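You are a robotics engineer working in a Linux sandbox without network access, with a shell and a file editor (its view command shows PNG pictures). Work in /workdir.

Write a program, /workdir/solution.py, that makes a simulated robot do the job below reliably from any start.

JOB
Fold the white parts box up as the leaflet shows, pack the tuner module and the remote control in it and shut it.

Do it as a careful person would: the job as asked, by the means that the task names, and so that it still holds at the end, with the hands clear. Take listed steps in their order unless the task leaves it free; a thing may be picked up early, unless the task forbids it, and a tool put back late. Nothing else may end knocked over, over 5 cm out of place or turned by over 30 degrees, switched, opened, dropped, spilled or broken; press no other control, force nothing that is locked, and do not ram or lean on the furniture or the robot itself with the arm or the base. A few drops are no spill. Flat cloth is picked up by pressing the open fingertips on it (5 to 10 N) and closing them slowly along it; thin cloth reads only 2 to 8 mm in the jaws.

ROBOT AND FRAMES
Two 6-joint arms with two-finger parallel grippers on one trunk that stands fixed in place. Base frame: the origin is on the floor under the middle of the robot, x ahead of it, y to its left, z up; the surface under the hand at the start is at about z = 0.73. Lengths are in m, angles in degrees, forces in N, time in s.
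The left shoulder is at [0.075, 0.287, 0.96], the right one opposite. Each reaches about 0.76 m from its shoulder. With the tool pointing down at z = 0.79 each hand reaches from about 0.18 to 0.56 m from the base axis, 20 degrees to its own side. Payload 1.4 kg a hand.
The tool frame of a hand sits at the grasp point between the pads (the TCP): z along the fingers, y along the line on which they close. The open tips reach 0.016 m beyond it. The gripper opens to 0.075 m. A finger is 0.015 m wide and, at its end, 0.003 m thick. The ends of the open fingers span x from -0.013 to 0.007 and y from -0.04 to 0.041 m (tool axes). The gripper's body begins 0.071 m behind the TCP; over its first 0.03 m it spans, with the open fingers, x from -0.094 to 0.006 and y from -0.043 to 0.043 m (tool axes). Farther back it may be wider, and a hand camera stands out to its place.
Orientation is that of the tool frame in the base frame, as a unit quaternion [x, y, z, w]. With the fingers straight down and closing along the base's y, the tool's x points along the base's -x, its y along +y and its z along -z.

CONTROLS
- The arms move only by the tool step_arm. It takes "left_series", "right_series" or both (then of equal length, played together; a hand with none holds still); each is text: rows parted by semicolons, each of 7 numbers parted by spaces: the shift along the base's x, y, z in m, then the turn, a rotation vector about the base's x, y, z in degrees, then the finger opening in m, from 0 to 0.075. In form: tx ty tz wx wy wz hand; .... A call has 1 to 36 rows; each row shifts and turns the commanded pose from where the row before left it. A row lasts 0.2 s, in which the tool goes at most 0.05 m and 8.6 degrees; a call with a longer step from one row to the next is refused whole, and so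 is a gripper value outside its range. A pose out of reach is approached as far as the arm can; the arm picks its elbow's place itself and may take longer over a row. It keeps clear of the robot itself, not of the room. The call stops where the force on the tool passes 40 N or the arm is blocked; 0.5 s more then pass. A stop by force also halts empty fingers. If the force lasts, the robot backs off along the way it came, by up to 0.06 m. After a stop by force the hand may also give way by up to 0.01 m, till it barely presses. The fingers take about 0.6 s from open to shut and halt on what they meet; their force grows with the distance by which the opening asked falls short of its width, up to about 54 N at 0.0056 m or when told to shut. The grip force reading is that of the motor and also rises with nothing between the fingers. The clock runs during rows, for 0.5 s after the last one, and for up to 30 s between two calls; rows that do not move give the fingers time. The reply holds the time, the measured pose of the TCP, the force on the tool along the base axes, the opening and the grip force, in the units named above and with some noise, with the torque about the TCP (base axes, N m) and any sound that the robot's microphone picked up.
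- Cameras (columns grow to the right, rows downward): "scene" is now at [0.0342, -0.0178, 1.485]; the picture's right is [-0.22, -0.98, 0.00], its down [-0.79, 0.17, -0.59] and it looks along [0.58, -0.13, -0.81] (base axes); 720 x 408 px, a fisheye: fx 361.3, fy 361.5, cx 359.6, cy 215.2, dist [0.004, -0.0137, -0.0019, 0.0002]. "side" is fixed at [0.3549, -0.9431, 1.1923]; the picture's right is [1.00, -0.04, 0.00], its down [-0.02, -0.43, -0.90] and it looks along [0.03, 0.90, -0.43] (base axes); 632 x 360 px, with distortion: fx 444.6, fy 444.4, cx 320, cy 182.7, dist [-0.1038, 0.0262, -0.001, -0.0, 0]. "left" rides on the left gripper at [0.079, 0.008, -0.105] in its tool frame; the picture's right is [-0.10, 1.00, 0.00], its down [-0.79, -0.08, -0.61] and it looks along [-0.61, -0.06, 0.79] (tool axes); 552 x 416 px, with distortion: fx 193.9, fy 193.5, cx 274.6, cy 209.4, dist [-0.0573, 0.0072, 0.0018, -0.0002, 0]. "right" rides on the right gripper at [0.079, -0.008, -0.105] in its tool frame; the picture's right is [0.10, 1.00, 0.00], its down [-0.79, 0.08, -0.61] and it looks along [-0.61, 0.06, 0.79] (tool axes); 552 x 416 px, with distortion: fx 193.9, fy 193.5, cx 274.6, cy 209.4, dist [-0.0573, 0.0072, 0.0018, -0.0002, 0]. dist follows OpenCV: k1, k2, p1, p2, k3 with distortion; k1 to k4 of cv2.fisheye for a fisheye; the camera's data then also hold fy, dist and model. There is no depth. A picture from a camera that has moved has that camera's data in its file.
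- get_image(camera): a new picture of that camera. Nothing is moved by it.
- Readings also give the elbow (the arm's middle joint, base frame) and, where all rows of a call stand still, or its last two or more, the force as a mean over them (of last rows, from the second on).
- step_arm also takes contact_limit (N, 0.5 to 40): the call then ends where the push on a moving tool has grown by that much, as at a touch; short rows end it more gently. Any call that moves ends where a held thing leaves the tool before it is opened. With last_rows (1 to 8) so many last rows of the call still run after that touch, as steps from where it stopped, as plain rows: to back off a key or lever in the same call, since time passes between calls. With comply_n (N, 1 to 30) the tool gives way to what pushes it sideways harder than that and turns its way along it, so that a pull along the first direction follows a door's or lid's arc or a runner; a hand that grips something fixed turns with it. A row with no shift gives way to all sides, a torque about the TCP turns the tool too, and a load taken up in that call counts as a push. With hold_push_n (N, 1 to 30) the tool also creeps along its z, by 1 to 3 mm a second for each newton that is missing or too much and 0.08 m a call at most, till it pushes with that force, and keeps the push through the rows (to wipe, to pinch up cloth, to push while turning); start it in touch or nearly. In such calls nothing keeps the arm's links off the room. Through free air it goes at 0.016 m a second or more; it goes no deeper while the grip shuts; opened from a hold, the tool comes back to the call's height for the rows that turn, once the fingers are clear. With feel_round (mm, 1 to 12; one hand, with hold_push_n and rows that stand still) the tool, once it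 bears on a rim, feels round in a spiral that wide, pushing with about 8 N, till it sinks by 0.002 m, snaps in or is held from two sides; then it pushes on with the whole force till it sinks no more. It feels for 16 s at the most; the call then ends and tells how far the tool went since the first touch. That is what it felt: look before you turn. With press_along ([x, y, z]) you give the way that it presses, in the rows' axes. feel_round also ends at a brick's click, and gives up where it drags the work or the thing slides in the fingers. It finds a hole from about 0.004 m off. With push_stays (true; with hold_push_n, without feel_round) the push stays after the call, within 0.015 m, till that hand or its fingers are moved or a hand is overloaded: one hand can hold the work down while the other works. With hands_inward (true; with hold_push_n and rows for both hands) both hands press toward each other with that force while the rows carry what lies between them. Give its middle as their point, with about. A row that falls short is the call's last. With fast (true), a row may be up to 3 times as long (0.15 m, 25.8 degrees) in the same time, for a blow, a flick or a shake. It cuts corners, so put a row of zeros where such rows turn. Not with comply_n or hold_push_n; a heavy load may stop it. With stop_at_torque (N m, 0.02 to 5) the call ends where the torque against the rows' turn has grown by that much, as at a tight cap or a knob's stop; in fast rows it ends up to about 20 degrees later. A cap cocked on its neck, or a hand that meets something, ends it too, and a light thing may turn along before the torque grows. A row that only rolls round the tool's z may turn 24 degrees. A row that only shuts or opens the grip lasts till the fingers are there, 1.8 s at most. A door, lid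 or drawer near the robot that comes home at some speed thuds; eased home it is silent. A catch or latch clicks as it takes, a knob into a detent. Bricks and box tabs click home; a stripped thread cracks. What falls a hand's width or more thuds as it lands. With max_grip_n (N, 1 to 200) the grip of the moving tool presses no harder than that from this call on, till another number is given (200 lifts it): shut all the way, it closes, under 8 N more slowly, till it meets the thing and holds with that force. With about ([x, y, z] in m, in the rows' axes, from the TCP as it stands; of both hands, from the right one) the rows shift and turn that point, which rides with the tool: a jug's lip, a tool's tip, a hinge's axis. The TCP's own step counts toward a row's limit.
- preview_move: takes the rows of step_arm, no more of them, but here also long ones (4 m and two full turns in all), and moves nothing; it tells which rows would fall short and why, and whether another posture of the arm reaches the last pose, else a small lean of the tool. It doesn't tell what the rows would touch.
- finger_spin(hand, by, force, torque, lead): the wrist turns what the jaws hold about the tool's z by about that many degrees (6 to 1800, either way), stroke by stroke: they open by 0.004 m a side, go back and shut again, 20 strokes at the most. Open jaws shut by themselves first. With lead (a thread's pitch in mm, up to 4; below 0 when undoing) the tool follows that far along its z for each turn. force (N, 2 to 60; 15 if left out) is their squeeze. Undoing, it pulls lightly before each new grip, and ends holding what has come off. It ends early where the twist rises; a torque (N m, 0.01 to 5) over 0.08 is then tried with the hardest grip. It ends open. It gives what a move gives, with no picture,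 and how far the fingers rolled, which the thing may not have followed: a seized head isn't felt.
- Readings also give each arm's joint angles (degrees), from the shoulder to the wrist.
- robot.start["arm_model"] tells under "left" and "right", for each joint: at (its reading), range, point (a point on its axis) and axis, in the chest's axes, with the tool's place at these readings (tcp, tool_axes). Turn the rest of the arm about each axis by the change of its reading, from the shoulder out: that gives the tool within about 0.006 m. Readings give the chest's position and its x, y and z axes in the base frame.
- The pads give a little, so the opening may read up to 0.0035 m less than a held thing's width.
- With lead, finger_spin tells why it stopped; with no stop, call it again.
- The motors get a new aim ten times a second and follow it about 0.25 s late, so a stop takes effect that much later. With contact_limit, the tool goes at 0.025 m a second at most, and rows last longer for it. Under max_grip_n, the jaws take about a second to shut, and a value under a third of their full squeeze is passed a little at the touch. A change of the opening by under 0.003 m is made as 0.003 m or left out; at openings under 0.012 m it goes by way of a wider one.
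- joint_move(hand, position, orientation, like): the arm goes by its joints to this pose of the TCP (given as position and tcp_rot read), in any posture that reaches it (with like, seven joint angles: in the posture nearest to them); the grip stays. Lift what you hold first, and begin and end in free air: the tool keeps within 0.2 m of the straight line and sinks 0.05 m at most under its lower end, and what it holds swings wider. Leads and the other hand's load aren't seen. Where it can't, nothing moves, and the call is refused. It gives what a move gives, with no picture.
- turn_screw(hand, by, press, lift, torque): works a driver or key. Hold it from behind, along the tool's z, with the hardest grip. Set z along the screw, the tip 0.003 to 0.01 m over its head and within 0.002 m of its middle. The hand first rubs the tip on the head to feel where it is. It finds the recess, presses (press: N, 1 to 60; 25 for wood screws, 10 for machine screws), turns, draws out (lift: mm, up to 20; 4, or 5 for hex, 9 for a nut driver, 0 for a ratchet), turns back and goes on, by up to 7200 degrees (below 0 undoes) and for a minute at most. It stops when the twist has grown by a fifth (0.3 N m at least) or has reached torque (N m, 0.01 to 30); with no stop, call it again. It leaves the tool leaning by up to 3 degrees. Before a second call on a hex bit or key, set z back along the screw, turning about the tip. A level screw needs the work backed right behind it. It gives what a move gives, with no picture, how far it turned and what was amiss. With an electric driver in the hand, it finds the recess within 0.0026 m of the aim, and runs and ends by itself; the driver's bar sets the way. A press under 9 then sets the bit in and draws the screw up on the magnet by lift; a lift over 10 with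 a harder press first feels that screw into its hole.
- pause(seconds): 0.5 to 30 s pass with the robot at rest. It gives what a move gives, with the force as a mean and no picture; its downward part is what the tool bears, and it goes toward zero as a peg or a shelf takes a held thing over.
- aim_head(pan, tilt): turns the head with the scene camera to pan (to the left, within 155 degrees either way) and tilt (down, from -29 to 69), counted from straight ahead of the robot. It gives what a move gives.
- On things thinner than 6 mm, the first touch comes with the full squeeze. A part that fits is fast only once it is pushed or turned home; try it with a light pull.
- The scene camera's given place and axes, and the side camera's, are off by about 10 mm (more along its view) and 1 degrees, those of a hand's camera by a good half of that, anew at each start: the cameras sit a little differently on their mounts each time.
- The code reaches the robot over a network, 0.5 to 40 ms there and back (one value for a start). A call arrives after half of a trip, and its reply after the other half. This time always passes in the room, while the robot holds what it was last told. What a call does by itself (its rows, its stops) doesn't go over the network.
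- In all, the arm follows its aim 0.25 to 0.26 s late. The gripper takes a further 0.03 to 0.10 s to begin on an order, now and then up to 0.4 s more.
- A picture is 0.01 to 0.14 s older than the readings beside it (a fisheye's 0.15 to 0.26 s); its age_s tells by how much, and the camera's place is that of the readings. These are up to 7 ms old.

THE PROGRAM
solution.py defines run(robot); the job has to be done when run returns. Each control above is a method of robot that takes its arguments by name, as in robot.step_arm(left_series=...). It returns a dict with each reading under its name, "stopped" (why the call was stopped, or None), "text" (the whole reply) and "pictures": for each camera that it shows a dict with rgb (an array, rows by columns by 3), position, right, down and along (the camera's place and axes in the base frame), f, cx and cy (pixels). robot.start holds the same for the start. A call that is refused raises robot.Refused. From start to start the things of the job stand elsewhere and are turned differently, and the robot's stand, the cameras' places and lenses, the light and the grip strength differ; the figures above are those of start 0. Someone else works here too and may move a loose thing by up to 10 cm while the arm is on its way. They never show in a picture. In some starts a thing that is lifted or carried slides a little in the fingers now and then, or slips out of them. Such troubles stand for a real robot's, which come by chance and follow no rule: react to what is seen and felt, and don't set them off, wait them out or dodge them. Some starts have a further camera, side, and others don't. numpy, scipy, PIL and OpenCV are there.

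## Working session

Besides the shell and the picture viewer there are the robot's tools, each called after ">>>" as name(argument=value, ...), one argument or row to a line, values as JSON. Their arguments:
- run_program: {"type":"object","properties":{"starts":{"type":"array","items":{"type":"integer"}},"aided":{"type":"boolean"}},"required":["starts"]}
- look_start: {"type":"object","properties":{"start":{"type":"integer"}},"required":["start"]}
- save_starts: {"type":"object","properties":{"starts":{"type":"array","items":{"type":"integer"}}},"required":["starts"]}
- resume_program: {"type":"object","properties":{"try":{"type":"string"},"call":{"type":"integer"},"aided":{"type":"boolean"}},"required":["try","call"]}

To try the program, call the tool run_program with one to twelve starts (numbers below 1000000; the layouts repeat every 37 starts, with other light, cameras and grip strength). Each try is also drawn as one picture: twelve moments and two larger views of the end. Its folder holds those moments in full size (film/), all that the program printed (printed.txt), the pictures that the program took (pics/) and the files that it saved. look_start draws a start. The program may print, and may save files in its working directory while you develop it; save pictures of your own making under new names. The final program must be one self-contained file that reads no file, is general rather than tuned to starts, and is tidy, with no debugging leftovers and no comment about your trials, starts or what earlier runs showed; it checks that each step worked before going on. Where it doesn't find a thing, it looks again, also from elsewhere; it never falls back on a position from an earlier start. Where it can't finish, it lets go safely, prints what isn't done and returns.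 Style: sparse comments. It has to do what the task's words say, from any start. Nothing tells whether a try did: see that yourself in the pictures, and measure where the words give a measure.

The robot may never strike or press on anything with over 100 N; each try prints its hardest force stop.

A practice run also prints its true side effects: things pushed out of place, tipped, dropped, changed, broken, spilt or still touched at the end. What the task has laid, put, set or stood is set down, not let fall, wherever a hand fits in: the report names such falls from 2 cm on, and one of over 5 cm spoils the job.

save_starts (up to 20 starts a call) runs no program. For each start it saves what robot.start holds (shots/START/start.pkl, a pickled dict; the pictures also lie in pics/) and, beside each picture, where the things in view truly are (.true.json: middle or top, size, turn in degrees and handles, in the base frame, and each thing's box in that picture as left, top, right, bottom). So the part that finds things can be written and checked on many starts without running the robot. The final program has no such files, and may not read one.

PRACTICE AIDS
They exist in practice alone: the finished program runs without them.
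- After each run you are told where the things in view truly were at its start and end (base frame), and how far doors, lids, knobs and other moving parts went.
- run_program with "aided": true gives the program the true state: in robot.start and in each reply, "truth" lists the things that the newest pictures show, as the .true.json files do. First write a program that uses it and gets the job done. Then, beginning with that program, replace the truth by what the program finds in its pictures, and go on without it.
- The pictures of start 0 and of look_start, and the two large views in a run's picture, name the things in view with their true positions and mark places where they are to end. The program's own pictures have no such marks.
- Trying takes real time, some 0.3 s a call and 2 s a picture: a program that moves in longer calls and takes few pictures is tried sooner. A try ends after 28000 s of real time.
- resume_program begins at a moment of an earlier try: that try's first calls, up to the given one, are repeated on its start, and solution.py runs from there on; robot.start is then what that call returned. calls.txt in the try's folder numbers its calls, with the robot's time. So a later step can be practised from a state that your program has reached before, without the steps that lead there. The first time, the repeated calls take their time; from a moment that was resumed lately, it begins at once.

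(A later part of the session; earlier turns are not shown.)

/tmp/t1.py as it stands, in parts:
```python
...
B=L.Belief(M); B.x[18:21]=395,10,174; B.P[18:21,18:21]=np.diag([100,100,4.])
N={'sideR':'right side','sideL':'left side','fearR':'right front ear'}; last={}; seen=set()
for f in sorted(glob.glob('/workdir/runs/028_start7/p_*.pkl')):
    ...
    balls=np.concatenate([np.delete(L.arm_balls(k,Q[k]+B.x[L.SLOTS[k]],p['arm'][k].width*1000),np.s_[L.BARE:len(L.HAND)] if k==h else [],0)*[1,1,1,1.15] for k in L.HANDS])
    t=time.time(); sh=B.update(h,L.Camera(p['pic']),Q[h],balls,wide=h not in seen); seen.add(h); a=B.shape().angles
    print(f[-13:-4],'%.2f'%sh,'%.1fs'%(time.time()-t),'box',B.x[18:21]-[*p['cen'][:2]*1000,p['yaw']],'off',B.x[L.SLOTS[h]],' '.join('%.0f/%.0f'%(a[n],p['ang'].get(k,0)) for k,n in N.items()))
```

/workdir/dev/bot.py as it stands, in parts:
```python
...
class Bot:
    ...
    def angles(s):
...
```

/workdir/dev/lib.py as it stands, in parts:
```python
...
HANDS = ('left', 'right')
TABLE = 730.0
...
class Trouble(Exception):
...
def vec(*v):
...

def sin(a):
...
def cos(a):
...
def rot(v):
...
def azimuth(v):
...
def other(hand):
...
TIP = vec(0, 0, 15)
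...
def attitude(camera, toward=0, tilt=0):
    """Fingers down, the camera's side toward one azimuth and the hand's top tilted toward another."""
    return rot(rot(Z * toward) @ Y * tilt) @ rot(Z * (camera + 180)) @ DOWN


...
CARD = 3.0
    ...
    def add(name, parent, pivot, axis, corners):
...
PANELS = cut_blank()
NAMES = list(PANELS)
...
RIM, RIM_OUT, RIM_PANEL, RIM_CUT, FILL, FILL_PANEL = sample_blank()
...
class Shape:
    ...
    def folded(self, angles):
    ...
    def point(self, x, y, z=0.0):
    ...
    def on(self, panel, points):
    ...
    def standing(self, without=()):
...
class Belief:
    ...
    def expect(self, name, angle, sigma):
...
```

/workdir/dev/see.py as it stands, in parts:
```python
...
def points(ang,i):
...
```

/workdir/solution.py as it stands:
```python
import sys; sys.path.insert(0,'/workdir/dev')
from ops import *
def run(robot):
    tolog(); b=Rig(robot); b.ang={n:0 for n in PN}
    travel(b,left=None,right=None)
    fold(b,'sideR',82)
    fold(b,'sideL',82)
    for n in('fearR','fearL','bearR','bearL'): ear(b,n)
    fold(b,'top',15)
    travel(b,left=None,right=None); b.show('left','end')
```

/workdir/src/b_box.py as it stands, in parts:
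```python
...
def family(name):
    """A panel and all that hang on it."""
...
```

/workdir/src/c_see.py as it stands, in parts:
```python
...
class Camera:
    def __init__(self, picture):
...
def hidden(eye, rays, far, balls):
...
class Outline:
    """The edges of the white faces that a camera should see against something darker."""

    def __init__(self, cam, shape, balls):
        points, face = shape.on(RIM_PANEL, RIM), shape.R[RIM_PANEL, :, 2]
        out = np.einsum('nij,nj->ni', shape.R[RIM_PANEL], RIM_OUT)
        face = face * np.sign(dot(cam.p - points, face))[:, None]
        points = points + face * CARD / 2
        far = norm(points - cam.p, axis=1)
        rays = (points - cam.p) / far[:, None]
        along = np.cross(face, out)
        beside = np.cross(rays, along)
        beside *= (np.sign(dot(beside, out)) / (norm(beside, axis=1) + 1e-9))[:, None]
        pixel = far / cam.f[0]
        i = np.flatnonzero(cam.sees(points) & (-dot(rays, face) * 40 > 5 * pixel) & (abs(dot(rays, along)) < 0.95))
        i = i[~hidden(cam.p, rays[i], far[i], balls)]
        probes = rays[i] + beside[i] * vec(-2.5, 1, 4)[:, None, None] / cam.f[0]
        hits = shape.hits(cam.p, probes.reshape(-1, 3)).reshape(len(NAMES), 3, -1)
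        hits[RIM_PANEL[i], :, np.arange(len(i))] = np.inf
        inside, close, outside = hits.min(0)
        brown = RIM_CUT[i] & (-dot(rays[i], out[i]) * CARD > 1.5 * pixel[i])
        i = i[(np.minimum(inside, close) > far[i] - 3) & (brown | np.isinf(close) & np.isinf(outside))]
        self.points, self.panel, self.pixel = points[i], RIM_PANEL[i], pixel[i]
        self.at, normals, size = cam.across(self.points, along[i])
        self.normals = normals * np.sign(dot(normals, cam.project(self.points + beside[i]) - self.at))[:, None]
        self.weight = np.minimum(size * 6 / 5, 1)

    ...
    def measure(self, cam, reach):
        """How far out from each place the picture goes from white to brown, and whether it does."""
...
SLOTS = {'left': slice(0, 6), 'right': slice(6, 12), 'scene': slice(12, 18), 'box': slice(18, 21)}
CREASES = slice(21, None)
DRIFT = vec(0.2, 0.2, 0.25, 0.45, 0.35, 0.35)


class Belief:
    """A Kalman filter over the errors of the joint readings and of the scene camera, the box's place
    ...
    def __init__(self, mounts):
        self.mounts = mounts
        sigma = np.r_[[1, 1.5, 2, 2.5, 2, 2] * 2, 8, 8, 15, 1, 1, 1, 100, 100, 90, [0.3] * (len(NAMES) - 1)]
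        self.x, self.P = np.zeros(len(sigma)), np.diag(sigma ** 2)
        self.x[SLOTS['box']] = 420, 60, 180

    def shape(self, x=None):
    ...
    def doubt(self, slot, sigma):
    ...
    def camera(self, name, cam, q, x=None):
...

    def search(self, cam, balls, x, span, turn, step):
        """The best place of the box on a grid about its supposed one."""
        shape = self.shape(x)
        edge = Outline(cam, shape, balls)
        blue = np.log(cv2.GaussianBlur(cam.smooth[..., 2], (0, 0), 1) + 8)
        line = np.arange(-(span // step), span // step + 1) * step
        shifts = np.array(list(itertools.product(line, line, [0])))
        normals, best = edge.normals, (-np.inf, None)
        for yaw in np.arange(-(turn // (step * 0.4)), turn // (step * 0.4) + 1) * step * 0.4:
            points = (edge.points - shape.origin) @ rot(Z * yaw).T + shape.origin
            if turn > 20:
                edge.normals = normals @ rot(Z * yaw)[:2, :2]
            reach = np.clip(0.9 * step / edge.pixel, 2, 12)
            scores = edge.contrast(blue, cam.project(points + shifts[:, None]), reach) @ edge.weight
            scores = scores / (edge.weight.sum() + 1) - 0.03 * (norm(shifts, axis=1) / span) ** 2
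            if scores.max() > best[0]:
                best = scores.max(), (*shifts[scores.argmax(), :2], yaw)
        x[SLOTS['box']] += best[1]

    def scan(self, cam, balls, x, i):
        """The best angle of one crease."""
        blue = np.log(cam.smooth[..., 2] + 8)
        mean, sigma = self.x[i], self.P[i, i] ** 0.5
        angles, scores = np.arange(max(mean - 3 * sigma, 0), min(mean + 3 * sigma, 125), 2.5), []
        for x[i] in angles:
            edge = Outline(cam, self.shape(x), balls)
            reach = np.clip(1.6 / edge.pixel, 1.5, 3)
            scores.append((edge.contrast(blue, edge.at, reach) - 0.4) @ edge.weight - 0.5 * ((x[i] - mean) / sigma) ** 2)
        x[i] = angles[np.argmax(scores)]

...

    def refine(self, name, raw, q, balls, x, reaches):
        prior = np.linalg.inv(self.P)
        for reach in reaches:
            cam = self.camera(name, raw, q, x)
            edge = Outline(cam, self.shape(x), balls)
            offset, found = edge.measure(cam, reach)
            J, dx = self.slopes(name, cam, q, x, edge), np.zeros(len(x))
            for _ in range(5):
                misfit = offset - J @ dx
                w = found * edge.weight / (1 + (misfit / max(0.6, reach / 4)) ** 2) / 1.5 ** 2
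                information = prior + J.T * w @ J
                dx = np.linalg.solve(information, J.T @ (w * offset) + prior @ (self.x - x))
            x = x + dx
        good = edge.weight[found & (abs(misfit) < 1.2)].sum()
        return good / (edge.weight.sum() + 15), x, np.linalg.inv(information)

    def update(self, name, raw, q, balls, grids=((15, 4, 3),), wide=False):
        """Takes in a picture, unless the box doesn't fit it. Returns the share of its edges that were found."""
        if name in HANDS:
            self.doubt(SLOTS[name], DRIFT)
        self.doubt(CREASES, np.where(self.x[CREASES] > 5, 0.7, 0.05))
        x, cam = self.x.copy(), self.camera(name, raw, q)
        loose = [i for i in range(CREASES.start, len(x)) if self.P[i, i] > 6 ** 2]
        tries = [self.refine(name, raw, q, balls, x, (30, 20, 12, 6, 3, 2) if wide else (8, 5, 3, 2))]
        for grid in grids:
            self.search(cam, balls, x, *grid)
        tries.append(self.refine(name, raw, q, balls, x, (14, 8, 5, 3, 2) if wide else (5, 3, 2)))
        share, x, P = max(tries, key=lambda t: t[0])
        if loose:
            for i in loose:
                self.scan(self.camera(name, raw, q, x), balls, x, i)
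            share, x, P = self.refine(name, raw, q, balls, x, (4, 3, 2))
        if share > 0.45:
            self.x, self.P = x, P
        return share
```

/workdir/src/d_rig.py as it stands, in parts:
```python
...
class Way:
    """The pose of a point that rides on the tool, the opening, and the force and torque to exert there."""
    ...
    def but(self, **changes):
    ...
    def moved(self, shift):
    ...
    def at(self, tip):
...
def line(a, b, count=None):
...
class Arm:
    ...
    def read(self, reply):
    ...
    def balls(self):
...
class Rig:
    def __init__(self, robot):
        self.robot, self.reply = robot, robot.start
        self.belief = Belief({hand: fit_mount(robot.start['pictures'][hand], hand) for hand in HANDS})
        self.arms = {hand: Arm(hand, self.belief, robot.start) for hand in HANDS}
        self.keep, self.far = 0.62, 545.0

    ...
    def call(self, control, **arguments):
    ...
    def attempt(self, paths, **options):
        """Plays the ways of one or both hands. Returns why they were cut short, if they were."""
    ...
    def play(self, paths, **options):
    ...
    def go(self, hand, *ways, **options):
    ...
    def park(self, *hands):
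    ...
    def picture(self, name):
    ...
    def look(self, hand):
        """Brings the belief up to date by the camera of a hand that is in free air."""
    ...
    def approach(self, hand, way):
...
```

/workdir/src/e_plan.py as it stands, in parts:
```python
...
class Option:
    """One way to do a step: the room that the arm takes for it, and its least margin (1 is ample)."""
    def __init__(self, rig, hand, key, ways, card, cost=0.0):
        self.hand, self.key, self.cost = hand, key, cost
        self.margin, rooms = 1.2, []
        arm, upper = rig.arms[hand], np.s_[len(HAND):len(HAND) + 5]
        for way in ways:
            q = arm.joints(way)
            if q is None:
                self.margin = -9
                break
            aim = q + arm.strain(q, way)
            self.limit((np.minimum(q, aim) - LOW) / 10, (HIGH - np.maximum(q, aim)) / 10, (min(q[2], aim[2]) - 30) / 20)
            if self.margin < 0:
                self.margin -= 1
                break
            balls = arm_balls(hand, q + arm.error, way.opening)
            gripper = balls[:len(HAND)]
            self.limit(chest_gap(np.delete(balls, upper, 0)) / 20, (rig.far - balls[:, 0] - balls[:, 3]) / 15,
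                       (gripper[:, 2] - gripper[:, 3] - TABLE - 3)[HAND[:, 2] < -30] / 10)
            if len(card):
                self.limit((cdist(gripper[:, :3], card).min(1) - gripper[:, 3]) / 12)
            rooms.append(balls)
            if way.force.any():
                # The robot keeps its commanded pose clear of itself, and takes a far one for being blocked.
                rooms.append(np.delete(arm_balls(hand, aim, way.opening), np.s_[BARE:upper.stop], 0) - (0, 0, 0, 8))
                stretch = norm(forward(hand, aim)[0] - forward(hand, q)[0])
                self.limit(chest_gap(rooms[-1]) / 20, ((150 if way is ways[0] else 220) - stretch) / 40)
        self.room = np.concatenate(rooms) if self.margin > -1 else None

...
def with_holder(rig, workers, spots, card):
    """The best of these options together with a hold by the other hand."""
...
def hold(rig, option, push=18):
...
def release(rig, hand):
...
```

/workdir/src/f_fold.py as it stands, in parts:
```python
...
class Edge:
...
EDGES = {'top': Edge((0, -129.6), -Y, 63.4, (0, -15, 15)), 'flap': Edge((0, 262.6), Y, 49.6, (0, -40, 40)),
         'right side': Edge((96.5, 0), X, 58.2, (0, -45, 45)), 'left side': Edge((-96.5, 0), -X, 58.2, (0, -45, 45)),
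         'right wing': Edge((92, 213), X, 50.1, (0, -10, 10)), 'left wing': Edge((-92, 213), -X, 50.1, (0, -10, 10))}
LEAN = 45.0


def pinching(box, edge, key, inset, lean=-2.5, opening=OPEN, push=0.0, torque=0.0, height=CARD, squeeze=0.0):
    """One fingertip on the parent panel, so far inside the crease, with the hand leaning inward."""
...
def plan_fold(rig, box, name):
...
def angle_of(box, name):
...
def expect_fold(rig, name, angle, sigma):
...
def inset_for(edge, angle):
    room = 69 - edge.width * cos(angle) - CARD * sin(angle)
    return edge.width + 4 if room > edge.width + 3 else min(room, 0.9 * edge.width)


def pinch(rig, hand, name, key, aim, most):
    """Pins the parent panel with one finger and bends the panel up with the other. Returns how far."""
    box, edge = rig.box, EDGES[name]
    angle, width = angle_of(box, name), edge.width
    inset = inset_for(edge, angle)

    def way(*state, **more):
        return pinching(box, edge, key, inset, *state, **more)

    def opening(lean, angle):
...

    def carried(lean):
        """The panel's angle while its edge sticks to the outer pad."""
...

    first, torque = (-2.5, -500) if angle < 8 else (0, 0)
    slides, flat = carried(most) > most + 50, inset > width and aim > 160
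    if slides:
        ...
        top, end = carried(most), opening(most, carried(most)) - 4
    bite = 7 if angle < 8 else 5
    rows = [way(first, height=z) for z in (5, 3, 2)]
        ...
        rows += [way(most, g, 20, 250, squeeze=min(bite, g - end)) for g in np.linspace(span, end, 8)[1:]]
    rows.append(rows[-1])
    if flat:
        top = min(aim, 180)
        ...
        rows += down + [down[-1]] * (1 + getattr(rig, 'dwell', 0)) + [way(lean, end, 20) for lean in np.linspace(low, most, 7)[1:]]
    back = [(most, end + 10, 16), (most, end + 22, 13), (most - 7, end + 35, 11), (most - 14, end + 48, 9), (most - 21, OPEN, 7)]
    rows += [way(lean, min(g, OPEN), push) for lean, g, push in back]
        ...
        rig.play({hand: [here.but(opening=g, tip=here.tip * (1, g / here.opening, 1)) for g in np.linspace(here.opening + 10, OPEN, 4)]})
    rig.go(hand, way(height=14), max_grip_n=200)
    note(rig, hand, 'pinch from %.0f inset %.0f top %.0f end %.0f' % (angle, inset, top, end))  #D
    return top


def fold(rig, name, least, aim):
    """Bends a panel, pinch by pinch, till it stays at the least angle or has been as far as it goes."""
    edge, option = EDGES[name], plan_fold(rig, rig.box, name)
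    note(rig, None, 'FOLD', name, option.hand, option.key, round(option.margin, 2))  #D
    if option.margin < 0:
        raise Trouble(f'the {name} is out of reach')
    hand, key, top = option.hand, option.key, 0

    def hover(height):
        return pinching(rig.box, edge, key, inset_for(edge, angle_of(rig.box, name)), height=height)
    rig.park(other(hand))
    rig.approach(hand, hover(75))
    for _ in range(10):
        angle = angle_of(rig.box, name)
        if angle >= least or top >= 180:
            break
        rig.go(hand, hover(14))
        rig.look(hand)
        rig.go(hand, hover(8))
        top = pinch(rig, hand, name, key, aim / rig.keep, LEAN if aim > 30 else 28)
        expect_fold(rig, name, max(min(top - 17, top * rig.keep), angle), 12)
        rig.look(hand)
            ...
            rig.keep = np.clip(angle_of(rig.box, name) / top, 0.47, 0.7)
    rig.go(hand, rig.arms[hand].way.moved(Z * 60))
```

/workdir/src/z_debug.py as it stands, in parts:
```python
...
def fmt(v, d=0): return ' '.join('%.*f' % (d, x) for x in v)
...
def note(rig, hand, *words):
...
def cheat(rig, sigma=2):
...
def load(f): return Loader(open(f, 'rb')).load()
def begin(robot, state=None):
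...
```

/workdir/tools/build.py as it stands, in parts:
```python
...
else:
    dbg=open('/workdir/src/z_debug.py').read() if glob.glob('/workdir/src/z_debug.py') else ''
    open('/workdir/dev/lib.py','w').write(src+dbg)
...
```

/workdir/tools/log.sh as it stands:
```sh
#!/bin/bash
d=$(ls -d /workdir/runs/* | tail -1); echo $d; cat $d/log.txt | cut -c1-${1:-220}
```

```bash
cd /workdir; python - <<'EOF'
s=open('src/c_see.py').read()
s=s.replace("def __init__(self, cam, shape, balls):\n        points, face","def __init__(self, cam, shape, balls, skip=()):\n        points, face")
s=s.replace("i = i[~hidden(cam.p, rays[i], far[i], balls)]","i = i[~hidden(cam.p, rays[i], far[i], balls) & ~np.isin(RIM_PANEL[i], [NAMES.index(name) for name in skip])]")
s=s.replace("def search(self, cam, balls, x, span, turn, step):","def search(self, cam, balls, skip, x, span, turn, step):").replace("edge = Outline(cam, shape, balls)\n","edge = Outline(cam, shape, balls, skip)\n")
s=s.replace("def refine(self, name, raw, q, balls, x, reaches):","def refine(self, name, raw, q, balls, skip, x, reaches):").replace("edge = Outline(cam, self.shape(x), balls)\n            offset","edge = Outline(cam, self.shape(x), balls, skip)\n            offset")
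a=s.index("    def update(")
s=s[:a]+'''    def update(self, name, raw, q, balls, efforts=EFFORTS):
        """Takes in a picture, unless too few of the box's edges are found in it."""
        if name in HANDS:
            self.doubt(SLOTS[name], DRIFT)
        self.doubt(CREASES, np.where(self.x[CREASES] > 5, 0.7, 0.05))
        loose = {i: panel for i, panel in enumerate(NAMES[1:], CREASES.start) if self.P[i, i] > 6 ** 2}
        skip, tries = [child for panel in loose.values() for child in family(panel)], []
        for grids, reaches in efforts:
            x = self.x.copy()
            for grid in grids:
                self.search(self.camera(name, raw, q), balls, skip, x, *grid)
            tries.append(self.refine(name, raw, q, balls, skip, x, reaches))
            if tries[-1][0] > 0.7:
                break
        self.share, x, P = max(tries, key=lambda t: t[0])
        if loose:
            for i in loose:
                self.scan(self.camera(name, raw, q, x), balls, x, i)
            self.share, x, P = self.refine(name, raw, q, balls, (), x, (4, 3, 2))
        if self.share > 0.45:
            self.x, self.P = x, P
        return self.share > 0.45
'''
s=s.replace("DRIFT = vec(0.2, 0.2, 0.25, 0.45, 0.35, 0.35)\n","DRIFT = vec(0.2, 0.2, 0.25, 0.45, 0.35, 0.35)\nEFFORTS = (((), (8, 5, 3, 2)), (((15, 4, 3),), (5, 3, 2)), ((), (30, 20, 12, 6, 3, 2)),\n           (((40, 8, 6), (8, 3, 2)), (14, 8, 5, 3, 2)))\n")
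open('src/c_see.py','w').write(s)
s=open('src/z_debug.py').read()
s+='''
def overlay(cam, shape, balls, scale=2):
    e = Outline(cam, shape, balls); off, found = e.measure(cam, 2); im = cv2.resize(cam.rgb[..., ::-1], None, fx=scale, fy=scale, interpolation=cv2.INTER_CUBIC).copy()
    for p, o, f in zip(e.at, off, found): cv2.circle(im, tuple(np.round((p + 0.5) * scale - 0.5).astype(int).tolist()), 1, (0, 200, 0) if f and abs(o) < 1.2 else (255, 100, 0) if f else (0, 0, 255), -1)
    return im
'''
open('src/z_debug.py','w').write(s)
s=open('/tmp/t1.py').read()
s=s.replace(",wide=h not in seen); seen.add(h);","); sh=B.share; ims[f[-13:-10].strip('_') or f]=L.overlay(B.camera(h,L.Camera(p['pic']),Q[h]),B.shape(),balls,1.3);").replace("last={};","last={}; ims={}; import cv2;")
s=s.replace("ims[f[-13:-10].strip('_') or f]","ims[f.split('/')[-1][2:5]]")
s+="\ncv2.imwrite('/workdir/view/m.png',np.hstack([ims[k] for k in sys.argv[1:]]))\n"
open('/tmp/t1.py','w').write(s)
EOF
python tools/build.py lib; python /tmp/t1.py 074 088 | tail -22
```

```text
1.1368683772161603e-13 1.4210854715202004e-14 2.2737367544323206e-13 0.04193697491913895
1.1368683772161603e-13 1.4210854715202004e-14 2.2737367544323206e-13 0.04193697491913895
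[  83.6    9.5 -112.4] [  83.6    9.5 -112.4]
004_right 0.84 0.1s box [ 3.6 -6.6 -3.2] off [ 0.1  0.4 -0.  -1.2  2.2 -2. ] 0/-0 -0/0 0/-0
007_right 0.81 0.0s box [ 4.7 -7.8 -3.3] off [ 0.2  0.3  0.  -1.4  2.4 -2.1] 0/-0 -0/0 0/-0
014_right 0.79 0.0s box [ 3.4 -7.5 -3.2] off [ 0.1  0.4  0.1 -1.3  2.4 -2. ] -0/0 -0/0 0/0
021_right 0.80 0.3s box [ 3.8 -8.5 -3.3] off [ 0.1  0.4  0.1 -1.2  2.4 -2.1] 20/20 -0/0 0/0
028_right 0.78 0.3s box [ 3.9 -6.8 -3.3] off [ 0.1  0.4  0.  -1.4  2.4 -2.1] 27/27 -0/0 0/0
035_right 0.75 0.3s box [ 3.7 -6.8 -3.4] off [ 0.1  0.4  0.  -1.4  2.4 -2.1] 37/37 -0/0 0/0
042_right 0.80 0.3s box [ 5.2 -6.2 -3.4] off [ 0.1  0.4  0.1 -1.4  2.3 -2.1] 62/62 -0/0 0/0
049_right 0.73 0.3s box [-2.  -7.  -3.3] off [ 0.2  0.4  0.  -1.3  2.1 -2.2] 64/54 -0/0 0/-1
057_right 0.60 0.2s box [ 4.8 -4.  -0.9] off [-0.   0.2 -0.3 -0.6  1.  -4.2] 73/74 -0/0 0/-0
060_right 0.61 0.2s box [ 4.7 -2.9 -0.9] off [-0.   0.2 -0.2 -0.7  0.9 -4.3] 74/74 -0/0 0/-0
067_right 0.55 0.3s box [ 5.5 -2.7 -0.9] off [-0.   0.2 -0.2 -0.8  0.9 -4.3] 74/73 14/14 0/-0
074_right 0.53 0.3s box [ 6.3 -3.8 -0.9] off [-0.1  0.2 -0.3 -0.9  1.  -4.3] 74/73 23/23 0/-0
081_right 0.49 0.3s box [ 6.1 -3.1 -1. ] off [-0.1  0.3 -0.3 -0.9  0.9 -4.3] 73/73 34/34 0/-0
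088_right 0.42 0.3s box [ 6.1 -3.1 -1. ] off [-0.1  0.3 -0.3 -0.9  0.9 -4.3] 73/73 71/61 0/-0
095_right 0.56 0.3s box [ 6.2 -1.7 -0.3] off [ 0.   0.2 -0.3 -0.8  1.  -4.2] 73/73 13/13 0/-0
102_right 0.56 0.2s box [ 4.  -1.8 -0.4] off [ 0.2  0.3 -0.4 -0.6  0.9 -4.1] 73/73 13/14 0/-0
110_right 0.69 0.2s box [-1.4 -0.8  0.3] off [ 0.3  0.3 -0.2 -0.6  0.7 -4.4] 73/73 26/21 0/-0
_115_left 0.46 0.1s box [-1.8  0.5  0.2] off [-0.1  0.4  0.3  0.1  0.8  0.3] 73/73 26/21 0/-0
126_right 0.83 0.5s box [1.1 1.7 0.8] off [ 0.7  0.1  0.  -1.1  0.8 -4.5] 72/72 22/21 68/67
```

View /workdir/view/m.png

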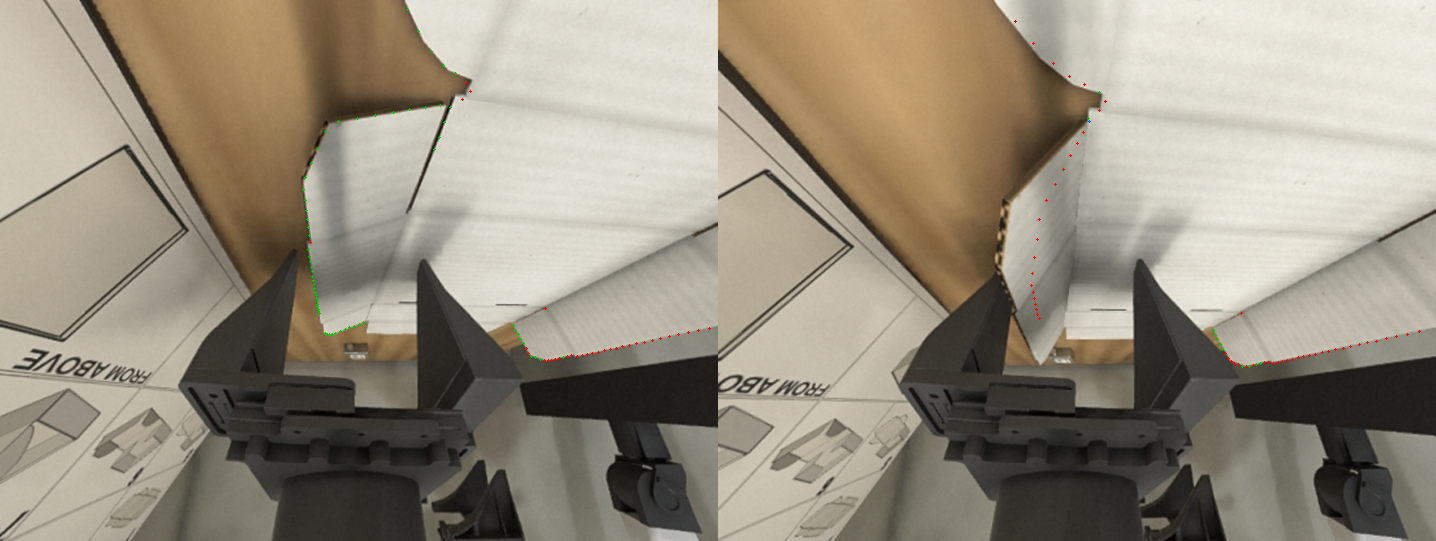

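```bash
cd /workdir; python - <<'EOF'
s=open('src/c_see.py').read()
s=s.replace("""        i = i[(np.minimum(inside, close) > far[i] - 3) & (brown | np.isinf(close) & np.isinf(outside))]
""","""        on_table = np.isinf(close) & np.isinf(outside) & (points[i, 2] - TABLE < -rays[i, 2] * 110)
        i = i[(np.minimum(inside, close) > far[i] - 3) & (brown | on_table)]
""")
open('src/c_see.py','w').write(s)
EOF
python tools/build.py lib; python /tmp/t1.py 049 115 | tail -19
```

```text
004_right 0.84 0.0s box [ 3.6 -6.6 -3.2] off [ 0.1  0.4 -0.  -1.2  2.2 -2. ] 0/-0 -0/0 0/-0
007_right 0.81 0.0s box [ 4.7 -7.8 -3.3] off [ 0.2  0.3  0.  -1.4  2.4 -2.1] 0/-0 -0/0 0/-0
014_right 0.79 0.0s box [ 3.4 -7.5 -3.2] off [ 0.1  0.4  0.1 -1.3  2.4 -2. ] -0/0 -0/0 0/0
021_right 0.80 0.2s box [ 3.8 -8.5 -3.3] off [ 0.1  0.4  0.1 -1.2  2.4 -2.1] 20/20 -0/0 0/0
028_right 0.78 0.3s box [ 3.9 -6.8 -3.3] off [ 0.1  0.4  0.1 -1.4  2.5 -2.1] 27/27 -0/0 0/0
035_right 0.73 0.3s box [ 3.6 -6.8 -3.3] off [ 0.1  0.4  0.  -1.4  2.4 -2.1] 38/37 -0/0 0/0
042_right 0.74 0.3s box [ 5.1 -6.3 -3.4] off [ 0.1  0.4  0.1 -1.4  2.3 -2.1] 62/62 -0/0 0/0
049_right 0.71 0.3s box [-1.2 -6.7 -3. ] off [ 0.2  0.4  0.  -1.4  2.1 -2.2] 62/54 -0/0 0/-1
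057_right 0.78 0.2s box [ 4.9 -3.7 -1. ] off [-0.   0.2 -0.2 -0.6  1.1 -4. ] 73/74 -0/0 0/-0
060_right 0.75 0.1s box [ 4.4 -2.5 -1.1] off [-0.   0.2 -0.2 -0.6  0.9 -4.1] 73/74 -0/0 0/-0
067_right 0.74 0.3s box [ 5.3 -2.4 -1.1] off [-0.   0.2 -0.2 -0.8  0.8 -4.1] 73/73 14/14 0/-0
074_right 0.70 0.3s box [ 6.1 -3.4 -1. ] off [-0.1  0.2 -0.2 -0.9  1.  -4.1] 73/73 23/23 0/-0
081_right 0.65 0.3s box [ 6.3 -2.7 -1.1] off [-0.1  0.2 -0.2 -1.   1.  -4.2] 73/73 34/34 0/-0
088_right 0.54 0.3s box [ 6.4 -1.9 -0.8] off [-0.1  0.2 -0.2 -1.   1.  -4.2] 73/73 61/61 0/-0
095_right 0.72 0.3s box [ 6.1 -0.7 -0.7] off [ 0.   0.3 -0.4 -0.7  1.  -3.8] 73/73 13/13 0/-0
102_right 0.71 0.1s box [ 3.4 -0.9 -0.7] off [ 0.2  0.4 -0.5 -0.4  0.8 -3.8] 73/73 13/14 0/-0
110_right 0.68 0.4s box [-1.  -0.3  0.1] off [ 0.3  0.4 -0.3 -0.7  0.7 -4.1] 73/73 26/21 0/-0
_115_left 0.47 0.2s box [-1.4  0.4  0.2] off [-0.1  0.3  0.2  0.2  0.9  0.2] 73/73 25/21 0/-0
126_right 0.82 0.7s box [1.7 1.7 0.8] off [ 0.7  0.2 -0.1 -1.1  0.8 -4.5] 72/72 22/21 71/67
```

View /workdir/view/m.png

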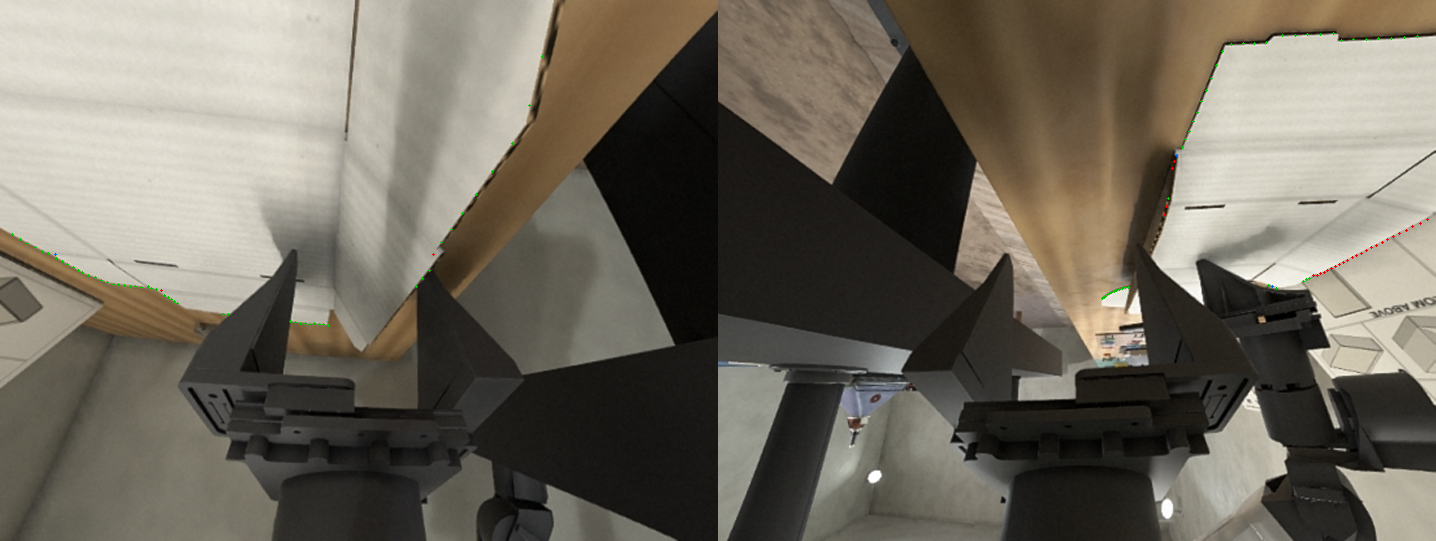

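```bash
cd /workdir; python - <<'EOF'
s=open('src/c_see.py').read()
s=s.replace("def __init__(self, cam, shape, balls, skip=()):","def __init__(self, cam, shape, balls, table, skip=()):")
s=s.replace("""        on_table = np.isinf(close) & np.isinf(outside) & (points[i, 2] - TABLE < -rays[i, 2] * 110)
""","""        ground = points[i, 0] + rays[i, 0] * (points[i, 2] - TABLE) / np.maximum(-rays[i, 2], 1e-6)
        on_table = np.isinf(close) & np.isinf(outside) & (rays[i, 2] < -0.15) & (ground > table[0]) & (ground < table[1])
""")
s=s.replace("Outline(cam, shape, balls, skip)","Outline(cam, shape, balls, self.table, skip)").replace("Outline(cam, self.shape(x), balls, skip)","Outline(cam, self.shape(x), balls, self.table, skip)").replace("Outline(cam, self.shape(x), balls)","Outline(cam, self.shape(x), balls, self.table)")
s=s.replace("        self.mounts = mounts\n","        self.mounts, self.table = mounts, (180.0, 570.0)\n")
open('src/c_see.py','w').write(s)
s=open('src/z_debug.py').read()
s=s.replace("Outline(cam, shape, balls);","Outline(cam, shape, balls, (180, 570));")
open('src/z_debug.py','w').write(s)
s=open('src/d_rig.py').read()
s=s.replace("self.keep, self.far = 0.62, 545.0","self.keep = 0.62")
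open('src/d_rig.py','w').write(s)
s=open('src/e_plan.py').read()
s=s.replace("(rig.far - balls[:, 0] - balls[:, 3]) / 15","(rig.belief.table[1] + 15 - balls[:, 0] - balls[:, 3]) / 15")
open('src/e_plan.py','w').write(s)
s=open('src/f_fold.py').read()
s=s.replace("rig.go(hand, way(height=14), max_grip_n=200)","rig.go(hand, way(height=14), way(height=60), max_grip_n=200)")
s=s.replace("    rig.go(hand, rig.arms[hand].way.moved(Z * 60))\n","")
open('src/f_fold.py','w').write(s)
EOF
mkdir -p exp; cat > exp/e.py <<'EOF'
def run(robot):
    rig = begin(robot); cheat(rig); rig.park()
    fold(rig, 'right wing', 200, 120)
    for d in (0, 30):
        rig.dwell = d
        fold(rig, 'right wing', 200, 120)
EOF
python tools/build.py exp/e.py
```

```text
(no output)
```

>>> run_program(
  starts=[7],
  aided=true,
)

```text
start 7: the program ran to its end; ended at 102 s after 67 calls; force stops 0; side effects: none; picture: runs/029_start7/film.png
truly, at the start (base frame, m): white parts box middle [0.389, 0.016, 0.731], turned 176.0 degrees; tuner module middle [0.52, 0.301, 0.738], turned 4.0 degrees; white parts box inside top [0.389, 0.014, 0.733], turned 176.0 degrees; remote control middle [0.381, -0.438, 0.738], turned 114.0 degrees; white parts box right front ear middle [0.271, 0.122, 0.731], turned to -0.0 degrees (shut 90.0, open 0.0); white parts box front wall middle [0.396, 0.116, 0.731], turned to -0.0 degrees (shut 90.0, open 0.0); white parts box right side middle [0.263, 0.025, 0.731], turned to -0.0 degrees (shut 90.0, open 0.0); white parts box wall top middle [0.398, 0.149, 0.731], turned to -0.0 degrees (shut 90.0, open 0.0); white parts box inner wall middle [0.401, 0.181, 0.731], turned to -0.0 degrees (shut 90.0, open 0.0); white parts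 box right lid wing middle [0.261, -0.175, 0.731], turned to 0.0 degrees (shut 90.0, open 0.0); white parts box right back ear middle [0.257, -0.072, 0.731], turned to 0.0 degrees (shut 90.0, open 0.0); white parts box lid middle [0.375, -0.18, 0.731], turned to -0.0 degrees (shut 90.0, open 0.0); white parts box back wall middle [0.381, -0.085, 0.731], turned to -0.0 degrees (shut 90.0, open 0.0); white parts box lid flap middle [0.368, -0.27, 0.731], turned to -0.0 degrees (shut 90.0, open 0.0); white parts box left front ear middle [0.521, 0.104, 0.731], turned to -0.0 degrees (shut 90.0, open 0.0); white parts box left side middle [0.514, 0.007, 0.731], turned to 0.0 degrees (shut 90.0, open 0.0)
truly, at the end (base frame, m): white parts box middle [0.386, 0.016, 0.732], turned 176.0 degrees; tuner module middle [0.52, 0.301, 0.738], turned 4.0 degrees; white parts box inside top [0.386, 0.015, 0.733], turned 176.0 degrees; remote control middle [0.381, -0.438, 0.738], turned 114.0 degrees; white parts box right lid wing middle [0.284, -0.176, 0.753], turned to 102.2 degrees (shut 90.0, open 0.0); white parts box lid middle [0.371, -0.179, 0.731], turned to 0.0 degrees (shut 90.0, open 0.0); white parts box lid flap middle [0.364, -0.27, 0.732], turned to 0.3 degrees (shut 90.0, open 0.0); white parts box right back ear middle [0.253, -0.072, 0.732], turned to -0.0 degrees (shut 90.0, open 0.0); white parts box back wall middle [0.378, -0.084, 0.732], turned to -0.0 degrees (shut 90.0, open 0.0); white parts box left lid wing middle [0.484, -0.191, 0.732], turned to 0.1 degrees (shut 90.0, open 0.0); white parts box right side middle [0.26, 0.026, 0.732], turned to 0.0 degrees (shut 90.0, open 0.0); white parts box left back ear middle [0.504, -0.09, 0.732], turned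 to -0.0 degrees (shut 90.0, open 0.0); white parts box inner wall middle [0.398, 0.181, 0.732], turned to -0.0 degrees (shut 90.0, open 0.0); white parts box wall top middle [0.396, 0.149, 0.732], turned to -0.0 degrees (shut 90.0, open 0.0); white parts box right front ear middle [0.268, 0.123, 0.732], turned to 0.0 degrees (shut 90.0, open 0.0); white parts box left side middle [0.511, 0.007, 0.732], turned to 0.0 degrees (shut 90.0, open 0.0)
truly, parts that move: white parts box right front ear turns from 90 (shut) to 0 (open) degrees: -0 at the start, -0 to -0 on the way, 0 at the end; white parts box front wall turns from 90 (shut) to 0 (open) degrees: -0 at the start, -0 to -0 on the way, 0 at the end; white parts box right side turns from 90 (shut) to 0 (open) degrees: -0 at the start, -0 to 0.1 on the way, 0 at the end; white parts box wall top turns from 90 (shut) to 0 (open) degrees: -0 at the start, -0 to -0 on the way, -0 at the end; white parts box inner wall turns from 90 (shut) to 0 (open) degrees: -0 at the start, -0 to -0 on the way, -0 at the end; white parts box right lid wing turns from 90 (shut) to 0 (open) degrees: 0 at the start, 0 to 172 on the way, 102.2 at the end; white parts box right back ear turns from 90 (shut) to 0 (open) degrees: 0 at the start, 0 to 0 on the way, -0 at the end; white parts box lid turns from 90 (shut) to 0 (open) degrees: -0 at the start, -0 to -0 on the way, 0 at the end
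```

```bash
cd /workdir; tools/log.sh
```

```text
/workdir/runs/029_start7
1 FOLD right wing right [10, 1, 0] 0.56 |
11 pinch from 0 inset 19 top 61 end 59 | r tip 74 223 60 err 1 -0 0 F 1 -1 4 g 74.6 | Rwing 27
20 pinch from 27 inset 23 top 154 end 14 | r tip 70 224 61 err 1 1 1 F 1 -1 5 g 74.7 | Rwing 61
29 pinch from 61 inset 42 top 170 end 13 | r tip 51 224 60 err 1 1 0 F 1 -1 5 g 74.6 | Rwing 82
39 pinch from 82 inset 54 top 180 end 31 | r tip 39 223 61 err 1 0 1 F 1 -1 4 g 75.0 | Rwing 86 | box moved -3 0 0 tilt 0
41 FOLD right wing right [10, 1, 0] 0.54 |
52 pinch from 86 inset 54 top 180 end 31 | r tip 37 223 60 err -1 -0 -0 F 1 -1 5 g 75.0 | Rwing 89
54 FOLD right wing right [10, 1, 0] 0.54 |
65 pinch from 89 inset 54 top 180 end 31 | r tip 38 223 61 err 1 -0 1 F 1 -1 3 g 75.0 | Rwing 102
   67 VISION right True 0.81 -1.6 0.9 -0.0 {'Rwing': '89/102'}
```

```bash
cd /workdir; python - <<'EOF'
s=open('src/f_fold.py').read()
s=s.replace("""    room = 69 - edge.width * cos(angle) - CARD * sin(angle)
    return edge.width + 4 if room > edge.width + 3 else min(room, 0.9 * edge.width)
""","""    return min(69 - edge.width * cos(angle) - CARD * sin(angle), 0.85 * edge.width)
""")
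a=s.index("    slides, flat = carried"); b=s.index("    bite = 7")
s=s[:a]+"""    slides = carried(most) > most + 50
    if slides:
        top = min(aim / KEPT[1], 90 + most + np.degrees(np.arcsin(inset * cos(most) / width)), 165)
        end = opening(most, top)
    else:
        top, end = carried(most), opening(most, carried(most)) - 4
    wait = dwell(angle, top, aim)
"""+s[b:]
a=s.index("    rows.append(rows[-1])\n"); b=s.index("    back = [(most")
s=s[:a]+"    rows += [rows[-1]] * (1 + int(wait * 5))\n"+s[b:]
s=s.replace("""    note(rig, hand, 'pinch from %.0f inset %.0f top %.0f end %.0f' % (angle, inset, top, end))  #D
    return top
""","""    note(rig, hand, 'pinch from %.0f inset %.0f top %.0f end %.0f wait %.1f' % (angle, inset, top, end, wait))  #D
    expect_fold(rig, name, min(max(min(top - 17, top * KEPT[0]), angle) + wait * (top - angle) * CREEP, aim), 12)
""")
s=s.replace('''Returns how far."""''','''"""''').replace('other. """','other."""')
s=s.replace("def pinch(rig,",'''def dwell(angle, top, aim):
    """How long to hold a crease at the top angle for it to creep to its aim, rather too briefly."""
    left = max(angle, top * KEPT[1])
    return float(np.clip((aim - left) / ((top - left) * CREEP), 0, 12 if top > 110 else 2))


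def pinch(rig,''')
s=s.replace("LEAN = 45.0\n","LEAN = 45.0\nKEPT = 0.49, 0.6\nCREEP = 0.03\n")
a=s.index("def fold(")
s=s[:a]+'''def fold(rig, name, least, aim):
    """Bends a panel, pinch by pinch, till it stays at the least angle."""
    edge, option = EDGES[name], plan_fold(rig, rig.box, name)
    note(rig, None, 'FOLD', name, option.hand, option.key, round(option.margin, 2))  #D
    if option.margin < 0:
        raise Trouble(f'the {name} is out of reach')
    hand, key = option.hand, option.key

    def hover(height):
        return pinching(rig.box, edge, key, inset_for(edge, angle_of(rig.box, name)), height=height)
    rig.park(other(hand))
    rig.approach(hand, hover(75))
    for _ in range(9):
        if angle_of(rig.box, name) >= least:
            return
        rig.go(hand, hover(14))
        rig.look(hand)
        rig.go(hand, hover(8))
        pinch(rig, hand, name, key, aim, LEAN if aim > 30 else 28)
        rig.look(hand)
'''
open('src/f_fold.py','w').write(s)
s=open('src/d_rig.py').read()
s=s.replace("        self.keep = 0.62\n","")
open('src/d_rig.py','w').write(s)
s=open('src/e_plan.py').read()
s=s.replace("(rig.belief.table[1] + 15 - balls[:, 0] - balls[:, 3]) / 15","\n                       (rig.belief.table[1] + 0.2 * (balls[:, 2] - TABLE) - balls[:, 0] - balls[:, 3]) / 15").replace("20, \n","20,\n")
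open('src/e_plan.py','w').write(s)
EOF
cat > src/g_walls.py <<'EOF'


# ---------------------------------------------------------------- folding with two hands

def corner(ear):
    return (1 if 'right' in ear else -1), (1 if 'back' in ear else -1)


def sweeping(box, ear, key, angle, slack=14.0, height=24.0, out=0.0, push=0.0):
    """One finger against an ear at this angle, the other outside the ear's side wall."""
    (s, t), (side, pitch, lean, twist) = corner(ear), key
    R = rot(box.way(0, s) * lean) @ attitude(azimuth(box.way(0, -t * side)) + twist, azimuth(box.way(0, t)), pitch)
    opening, normal = 6 + slack + 42 * sin(angle), vec(s * cos(angle), t * sin(angle), 0)
    tip = TIP + (6 * side, -np.sign(R[:, 1] @ box.way(s, 0)) * (opening / 2 + 3 * (angle < 90)), 0)
    spot = vec(s * (98 + out - 42 * sin(angle)), t * (68.3 + 42 * cos(angle)), height) + normal * CARD / 2
    return Way(box.point(*spot), R, tip, opening, box.way(*-normal * push))


def plan_ear(rig, box, ear):
    card, workers = box.standing(family(PANELS[ear][0])), []
    for hand, (side, pitch), lean, twist in itertools.product(
            HANDS, ((1, -20), (1, 0), (1, 15), (1, 30), (-1, 15), (-1, 30)), (-28, -14, 0, 12), (0, -20, 20)):
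        key = side, pitch, lean, twist
        ways = [sweeping(box, ear, key, 0, 0, out=20), sweeping(box, ear, key, 90, push=2), sweeping(box, ear, key, 150, 0)]
        cost = abs(pitch - (8 if side > 0 else 35)) / 60 + 0.4 * (side < 0) + abs(lean - 6) / 50 + abs(twist) / 50
        workers.append(Option(rig, hand, key, ways, card, cost))
    return with_holder(rig, workers, [(0, -corner(ear)[1] * y, CARD) for y in (50, 100, 150)], box.standing())


def fold_ear(rig, ear, least, aim):
    """Sweeps an ear round and squeezes it against its side wall, while the other hand holds the box."""
    margin, worker, holder = plan_ear(rig, rig.box, ear)
    if margin < 0:
        raise Trouble(f'the {ear} is out of reach')
    hand, key, wall, top = worker.hand, worker.key, PANELS[ear][0], 150
    note(rig, None, 'EAR', ear, hand, key, holder.key, round(margin, 2))  #D

    def way(*state, **more):
        return sweeping(rig.box, ear, key, *state, **more)

    def entry(height):
        out = 58 * cos(rig.box.angles[wall]) + 12 + 35 * np.tan(np.radians(max(10 - key[2], 0)))
        return way(np.clip(rig.box.angles[ear] - 35, 0, 45), 0, height, out)
    rig.park(hand)
    hold(rig, holder)
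    rig.approach(hand, entry(85))
    for _ in range(4):
        angle = rig.box.angles[ear]
        if angle >= least:
            break
        wait, out = dwell(angle, top, aim), 24 * np.tan(np.radians(key[2]))
        rows = line(rig.arms[hand].way, entry(85)) + line(entry(85), entry(24), 5)
        rows += [way(a, min(a / 3, 14), push=2) for a in np.arange(np.clip(angle - 35, 0, 45), 121, 12)]
        rows += [way(120 + (top - 120) * t, 10 * (1 - t), out=out * t, push=2 * (1 - t)) for t in np.linspace(0.2, 1, 5)]
        rig.play({hand: rows + [rows[-1]] * 2})
        note(rig, hand, 'top, wait %.1f' % wait)  #D
        if wait > 1.5:
            rig.call('pause', seconds=wait - 1)
        rows = [way(a, 16, out=out) for a in (top, 135, 120, 105, 90, 75, 60)]
        rig.attempt({hand: rows + line(rows[-1], way(50, 16, 85, out), 4)})
        note(rig, hand, 'up')  #D
        rig.belief.expect(ear, aim - 5, 12)
        rig.belief.expect(wall, rig.box.angles[wall], 4)
        rig.go(hand, entry(85))
        rig.look(hand)
    rig.park(hand)
    release(rig, holder.hand)


def nudging(box, panel, key, y, lean, opening=0.0, push=0.0, ahead=0.0):
    """The leading fingertip on a panel's outer face, at this y of the flat blank, the hand leaning outward."""
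    (place, side, pitch), k, inward = key, NAMES.index(panel), box.way(0, -np.sign(y))
    camera = azimuth(box.way(side, 0))
    R = rot(np.cross(inward, Z) * lean) @ attitude(camera, camera, pitch)
    tip = TIP + (6 * np.sign(pitch), np.sign(R[:, 1] @ inward) * (opening / 2 + 1.5), 0)
    return Way(box.on(k, vec(place, y, 0)), R, tip, opening, box.R[k, :, 2] * push + inward * ahead)


NUDGES = list(itertools.product((0, -20, 20), (1, -1), (-25, -12, 0, 12, 25)))


def rolling(box, key, front, roll, reach, *state):
    return nudging(box.folded({'front': front, 'top': roll / 2, 'inner': roll / 2}), 'inner', key, -136.4 - reach, *state)


def plan_roll(rig, box):
    states = [(0, 20, 65, 30), (10, 30, 55, 30, 0, 2, 3), (90, 40, 42, 22, 0, 5), (90, 100, 38, 20, 52, 6, 3),
              (90, 180, 42, 0, 10, 0, 6)]
    card = box.standing(family('front') + ['right front ear', 'left front ear'])
    swept = np.concatenate([box.folded({'front': 90, 'top': a, 'inner': a}).standing() for a in (20, 45)])
    workers = [Option(rig, hand, key, [rolling(box, key, *state) for state in states], card, abs(key[0]) / 100 + abs(key[2]) / 60)
               for hand in HANDS for key in NUDGES]
    return with_holder(rig, workers, [(x, y, CARD) for y in (35, 20, 50) for x in (0, -40, 40)], swept)


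def between(*states, count):
    """States that run evenly from each of these to the next."""
    return [state for a, b in zip(states, states[1:]) for state in np.linspace(a, b, count + 1)[1:]]


def roll_front(rig):
    """Raises the front wall, rolls its top over the ears and squeezes the inner wall home."""
    margin, worker, holder = plan_roll(rig, rig.box)
    if margin < 0:
        raise Trouble('the front wall is out of reach')
    hand, key = worker.hand, worker.key
    note(rig, None, 'ROLL', hand, key, holder.key, round(margin, 2))  #D

    def way(*state):
        return rolling(rig.box, key, *state)

    def entry():
        box = rig.box
        spot = way(box.angles['front'], angle_of(box, 'top'), 56, 30).moved(box.way(0, -16, -10))
        return spot.moved(Z * max(TABLE + 5 - spot.p[2], 0))
    rig.park(hand)
    hold(rig, holder)
    rig.approach(hand, entry().moved(rig.box.way(0, -15, 60)))
    rig.go(hand, entry().moved(rig.box.way(0, -8, 10)), entry())
    note(rig, hand, 'entry')  #D
    front, roll = rig.box.angles['front'], angle_of(rig.box, 'top')
    states = [(front, roll, 54, 30, 0, 0, 1), (max(front, 15), roll + 12, 52, 30, 0, 2, 2),
              (max(front, 40), roll + 15, 48, 30, 0, 2, 1), (max(front, 65), roll + 15, 45, 26, 0, 2.5, 0), (90, roll + 20, 42, 22, 0, 4, 0)]
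    states += [(90, max(75, roll + 25), 40, 20, 45, 5, 2), (90, max(100, roll + 30), 38, 20, 50, 6, 3), (90, 130, 38, 12, 42, 4, 5),
               (90, 160, 40, 3, 24, 1, 6), (90, 180, 42, 0, 8, 0, 6)]
    rig.go(hand, way(*states[0]))
    for a, b in zip(states, states[1:]):
        rig.play({hand: [way(*state) for state in between(a, b, count=5)]})
        note(rig, hand, fmt(b))  #D
        rig.picture('scene')  #D
    rig.play({hand: [way(90, 180, 42, 0, 10, 0, 6).but(opening=0)] * 6})
    note(rig, hand, 'squeezed')  #D
    last = way(90, 180, 42, 0, 10).at(TIP).but(opening=30)
    rig.attempt({hand: [last] * 3 + line(last, last.moved(Z * 70), 4)})
    note(rig, hand, 'open')  #D
    for name in ('front', 'top', 'inner', 'right side', 'left side', 'right front ear', 'left front ear'):
        rig.belief.expect(name, 90, 2)
    rig.park(hand)
    release(rig, holder.hand)
EOF
cat > exp/e.py <<'EOF'
def run(robot):
    rig = begin(robot); cheat(rig); rig.park()
    for n in ('right side', 'left side'): fold(rig, n, 81, 87)
    for n in ('right front ear', 'left front ear', 'right back ear', 'left back ear'): fold_ear(rig, n, 80, 87)
    fold(rig, 'top', 22, 28)
    rig.park()
    roll_front(rig)
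EOF
python tools/build.py exp/e.py; cat > /tmp/o.py <<'EOF'
import sys,pickle,time,types; sys.path.insert(0,'/workdir/dev')
from lib import *
def offline(n,pose=None):
    d=pickle.load(open(f'/workdir/shots/{n}/start.pkl','rb')); rig=Rig(types.SimpleNamespace(start=d))
    if pose is not None: rig.belief.x[18:21]=pose
    return rig
if __name__=='__main__':
    rig=offline(7,(389,16,176)); b=rig.box
    for n in EDGES: t=time.time(); o=plan_fold(rig,b,n); print(n,o.hand,o.key,round(o.margin,2),round(time.time()-t,1))
    b=b.folded({'right side':85,'left side':85})
    for n in ('right front ear', 'left front ear', 'right back ear', 'left back ear'):
        t=time.time(); m,w,h=plan_ear(rig,b,n); print(n,round(m,2),w.hand,w.key,h.key,round(time.time()-t,1)); b=b.folded({n:85})
    t=time.time(); m,w,h=plan_roll(rig,b); print(round(m,2),w.hand,w.key,h.key,round(time.time()-t,1))
EOF
python /tmp/o.py
```

```text
top left [0, 1, 0] 1.2 0.0
flap right [0, -1, 0] 1.2 0.1
right side right [0, 1, 25] 0.98 0.1
left side right [0, -1, 25] -1.06 0.0
right wing right [10, 1, 0] 0.56 0.1
left wing right [0, 1, 0] 0.28 0.1
right front ear 1 left (-1, 30, 0, 0) ((0, 50, 3.0), np.float64(-50.0), 10, -90) 0.5
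left front ear 0.99 left (1, 15, -14, 0) ((0, 100, 3.0), np.float64(-90.0), 10, -90) 0.4
right back ear 1 right (-1, 30, 0, 0) ((0, -50, 3.0), np.float64(50.0), 10, 90) 0.5
left back ear 1 right (-1, 30, -14, 0) ((0, -100, 3.0), np.float64(90.0), 10, 90) 0.4
1 left (0, 1, 0) ((0, 35, 3.0), np.float64(-90.0), 25, 45) 0.6
```

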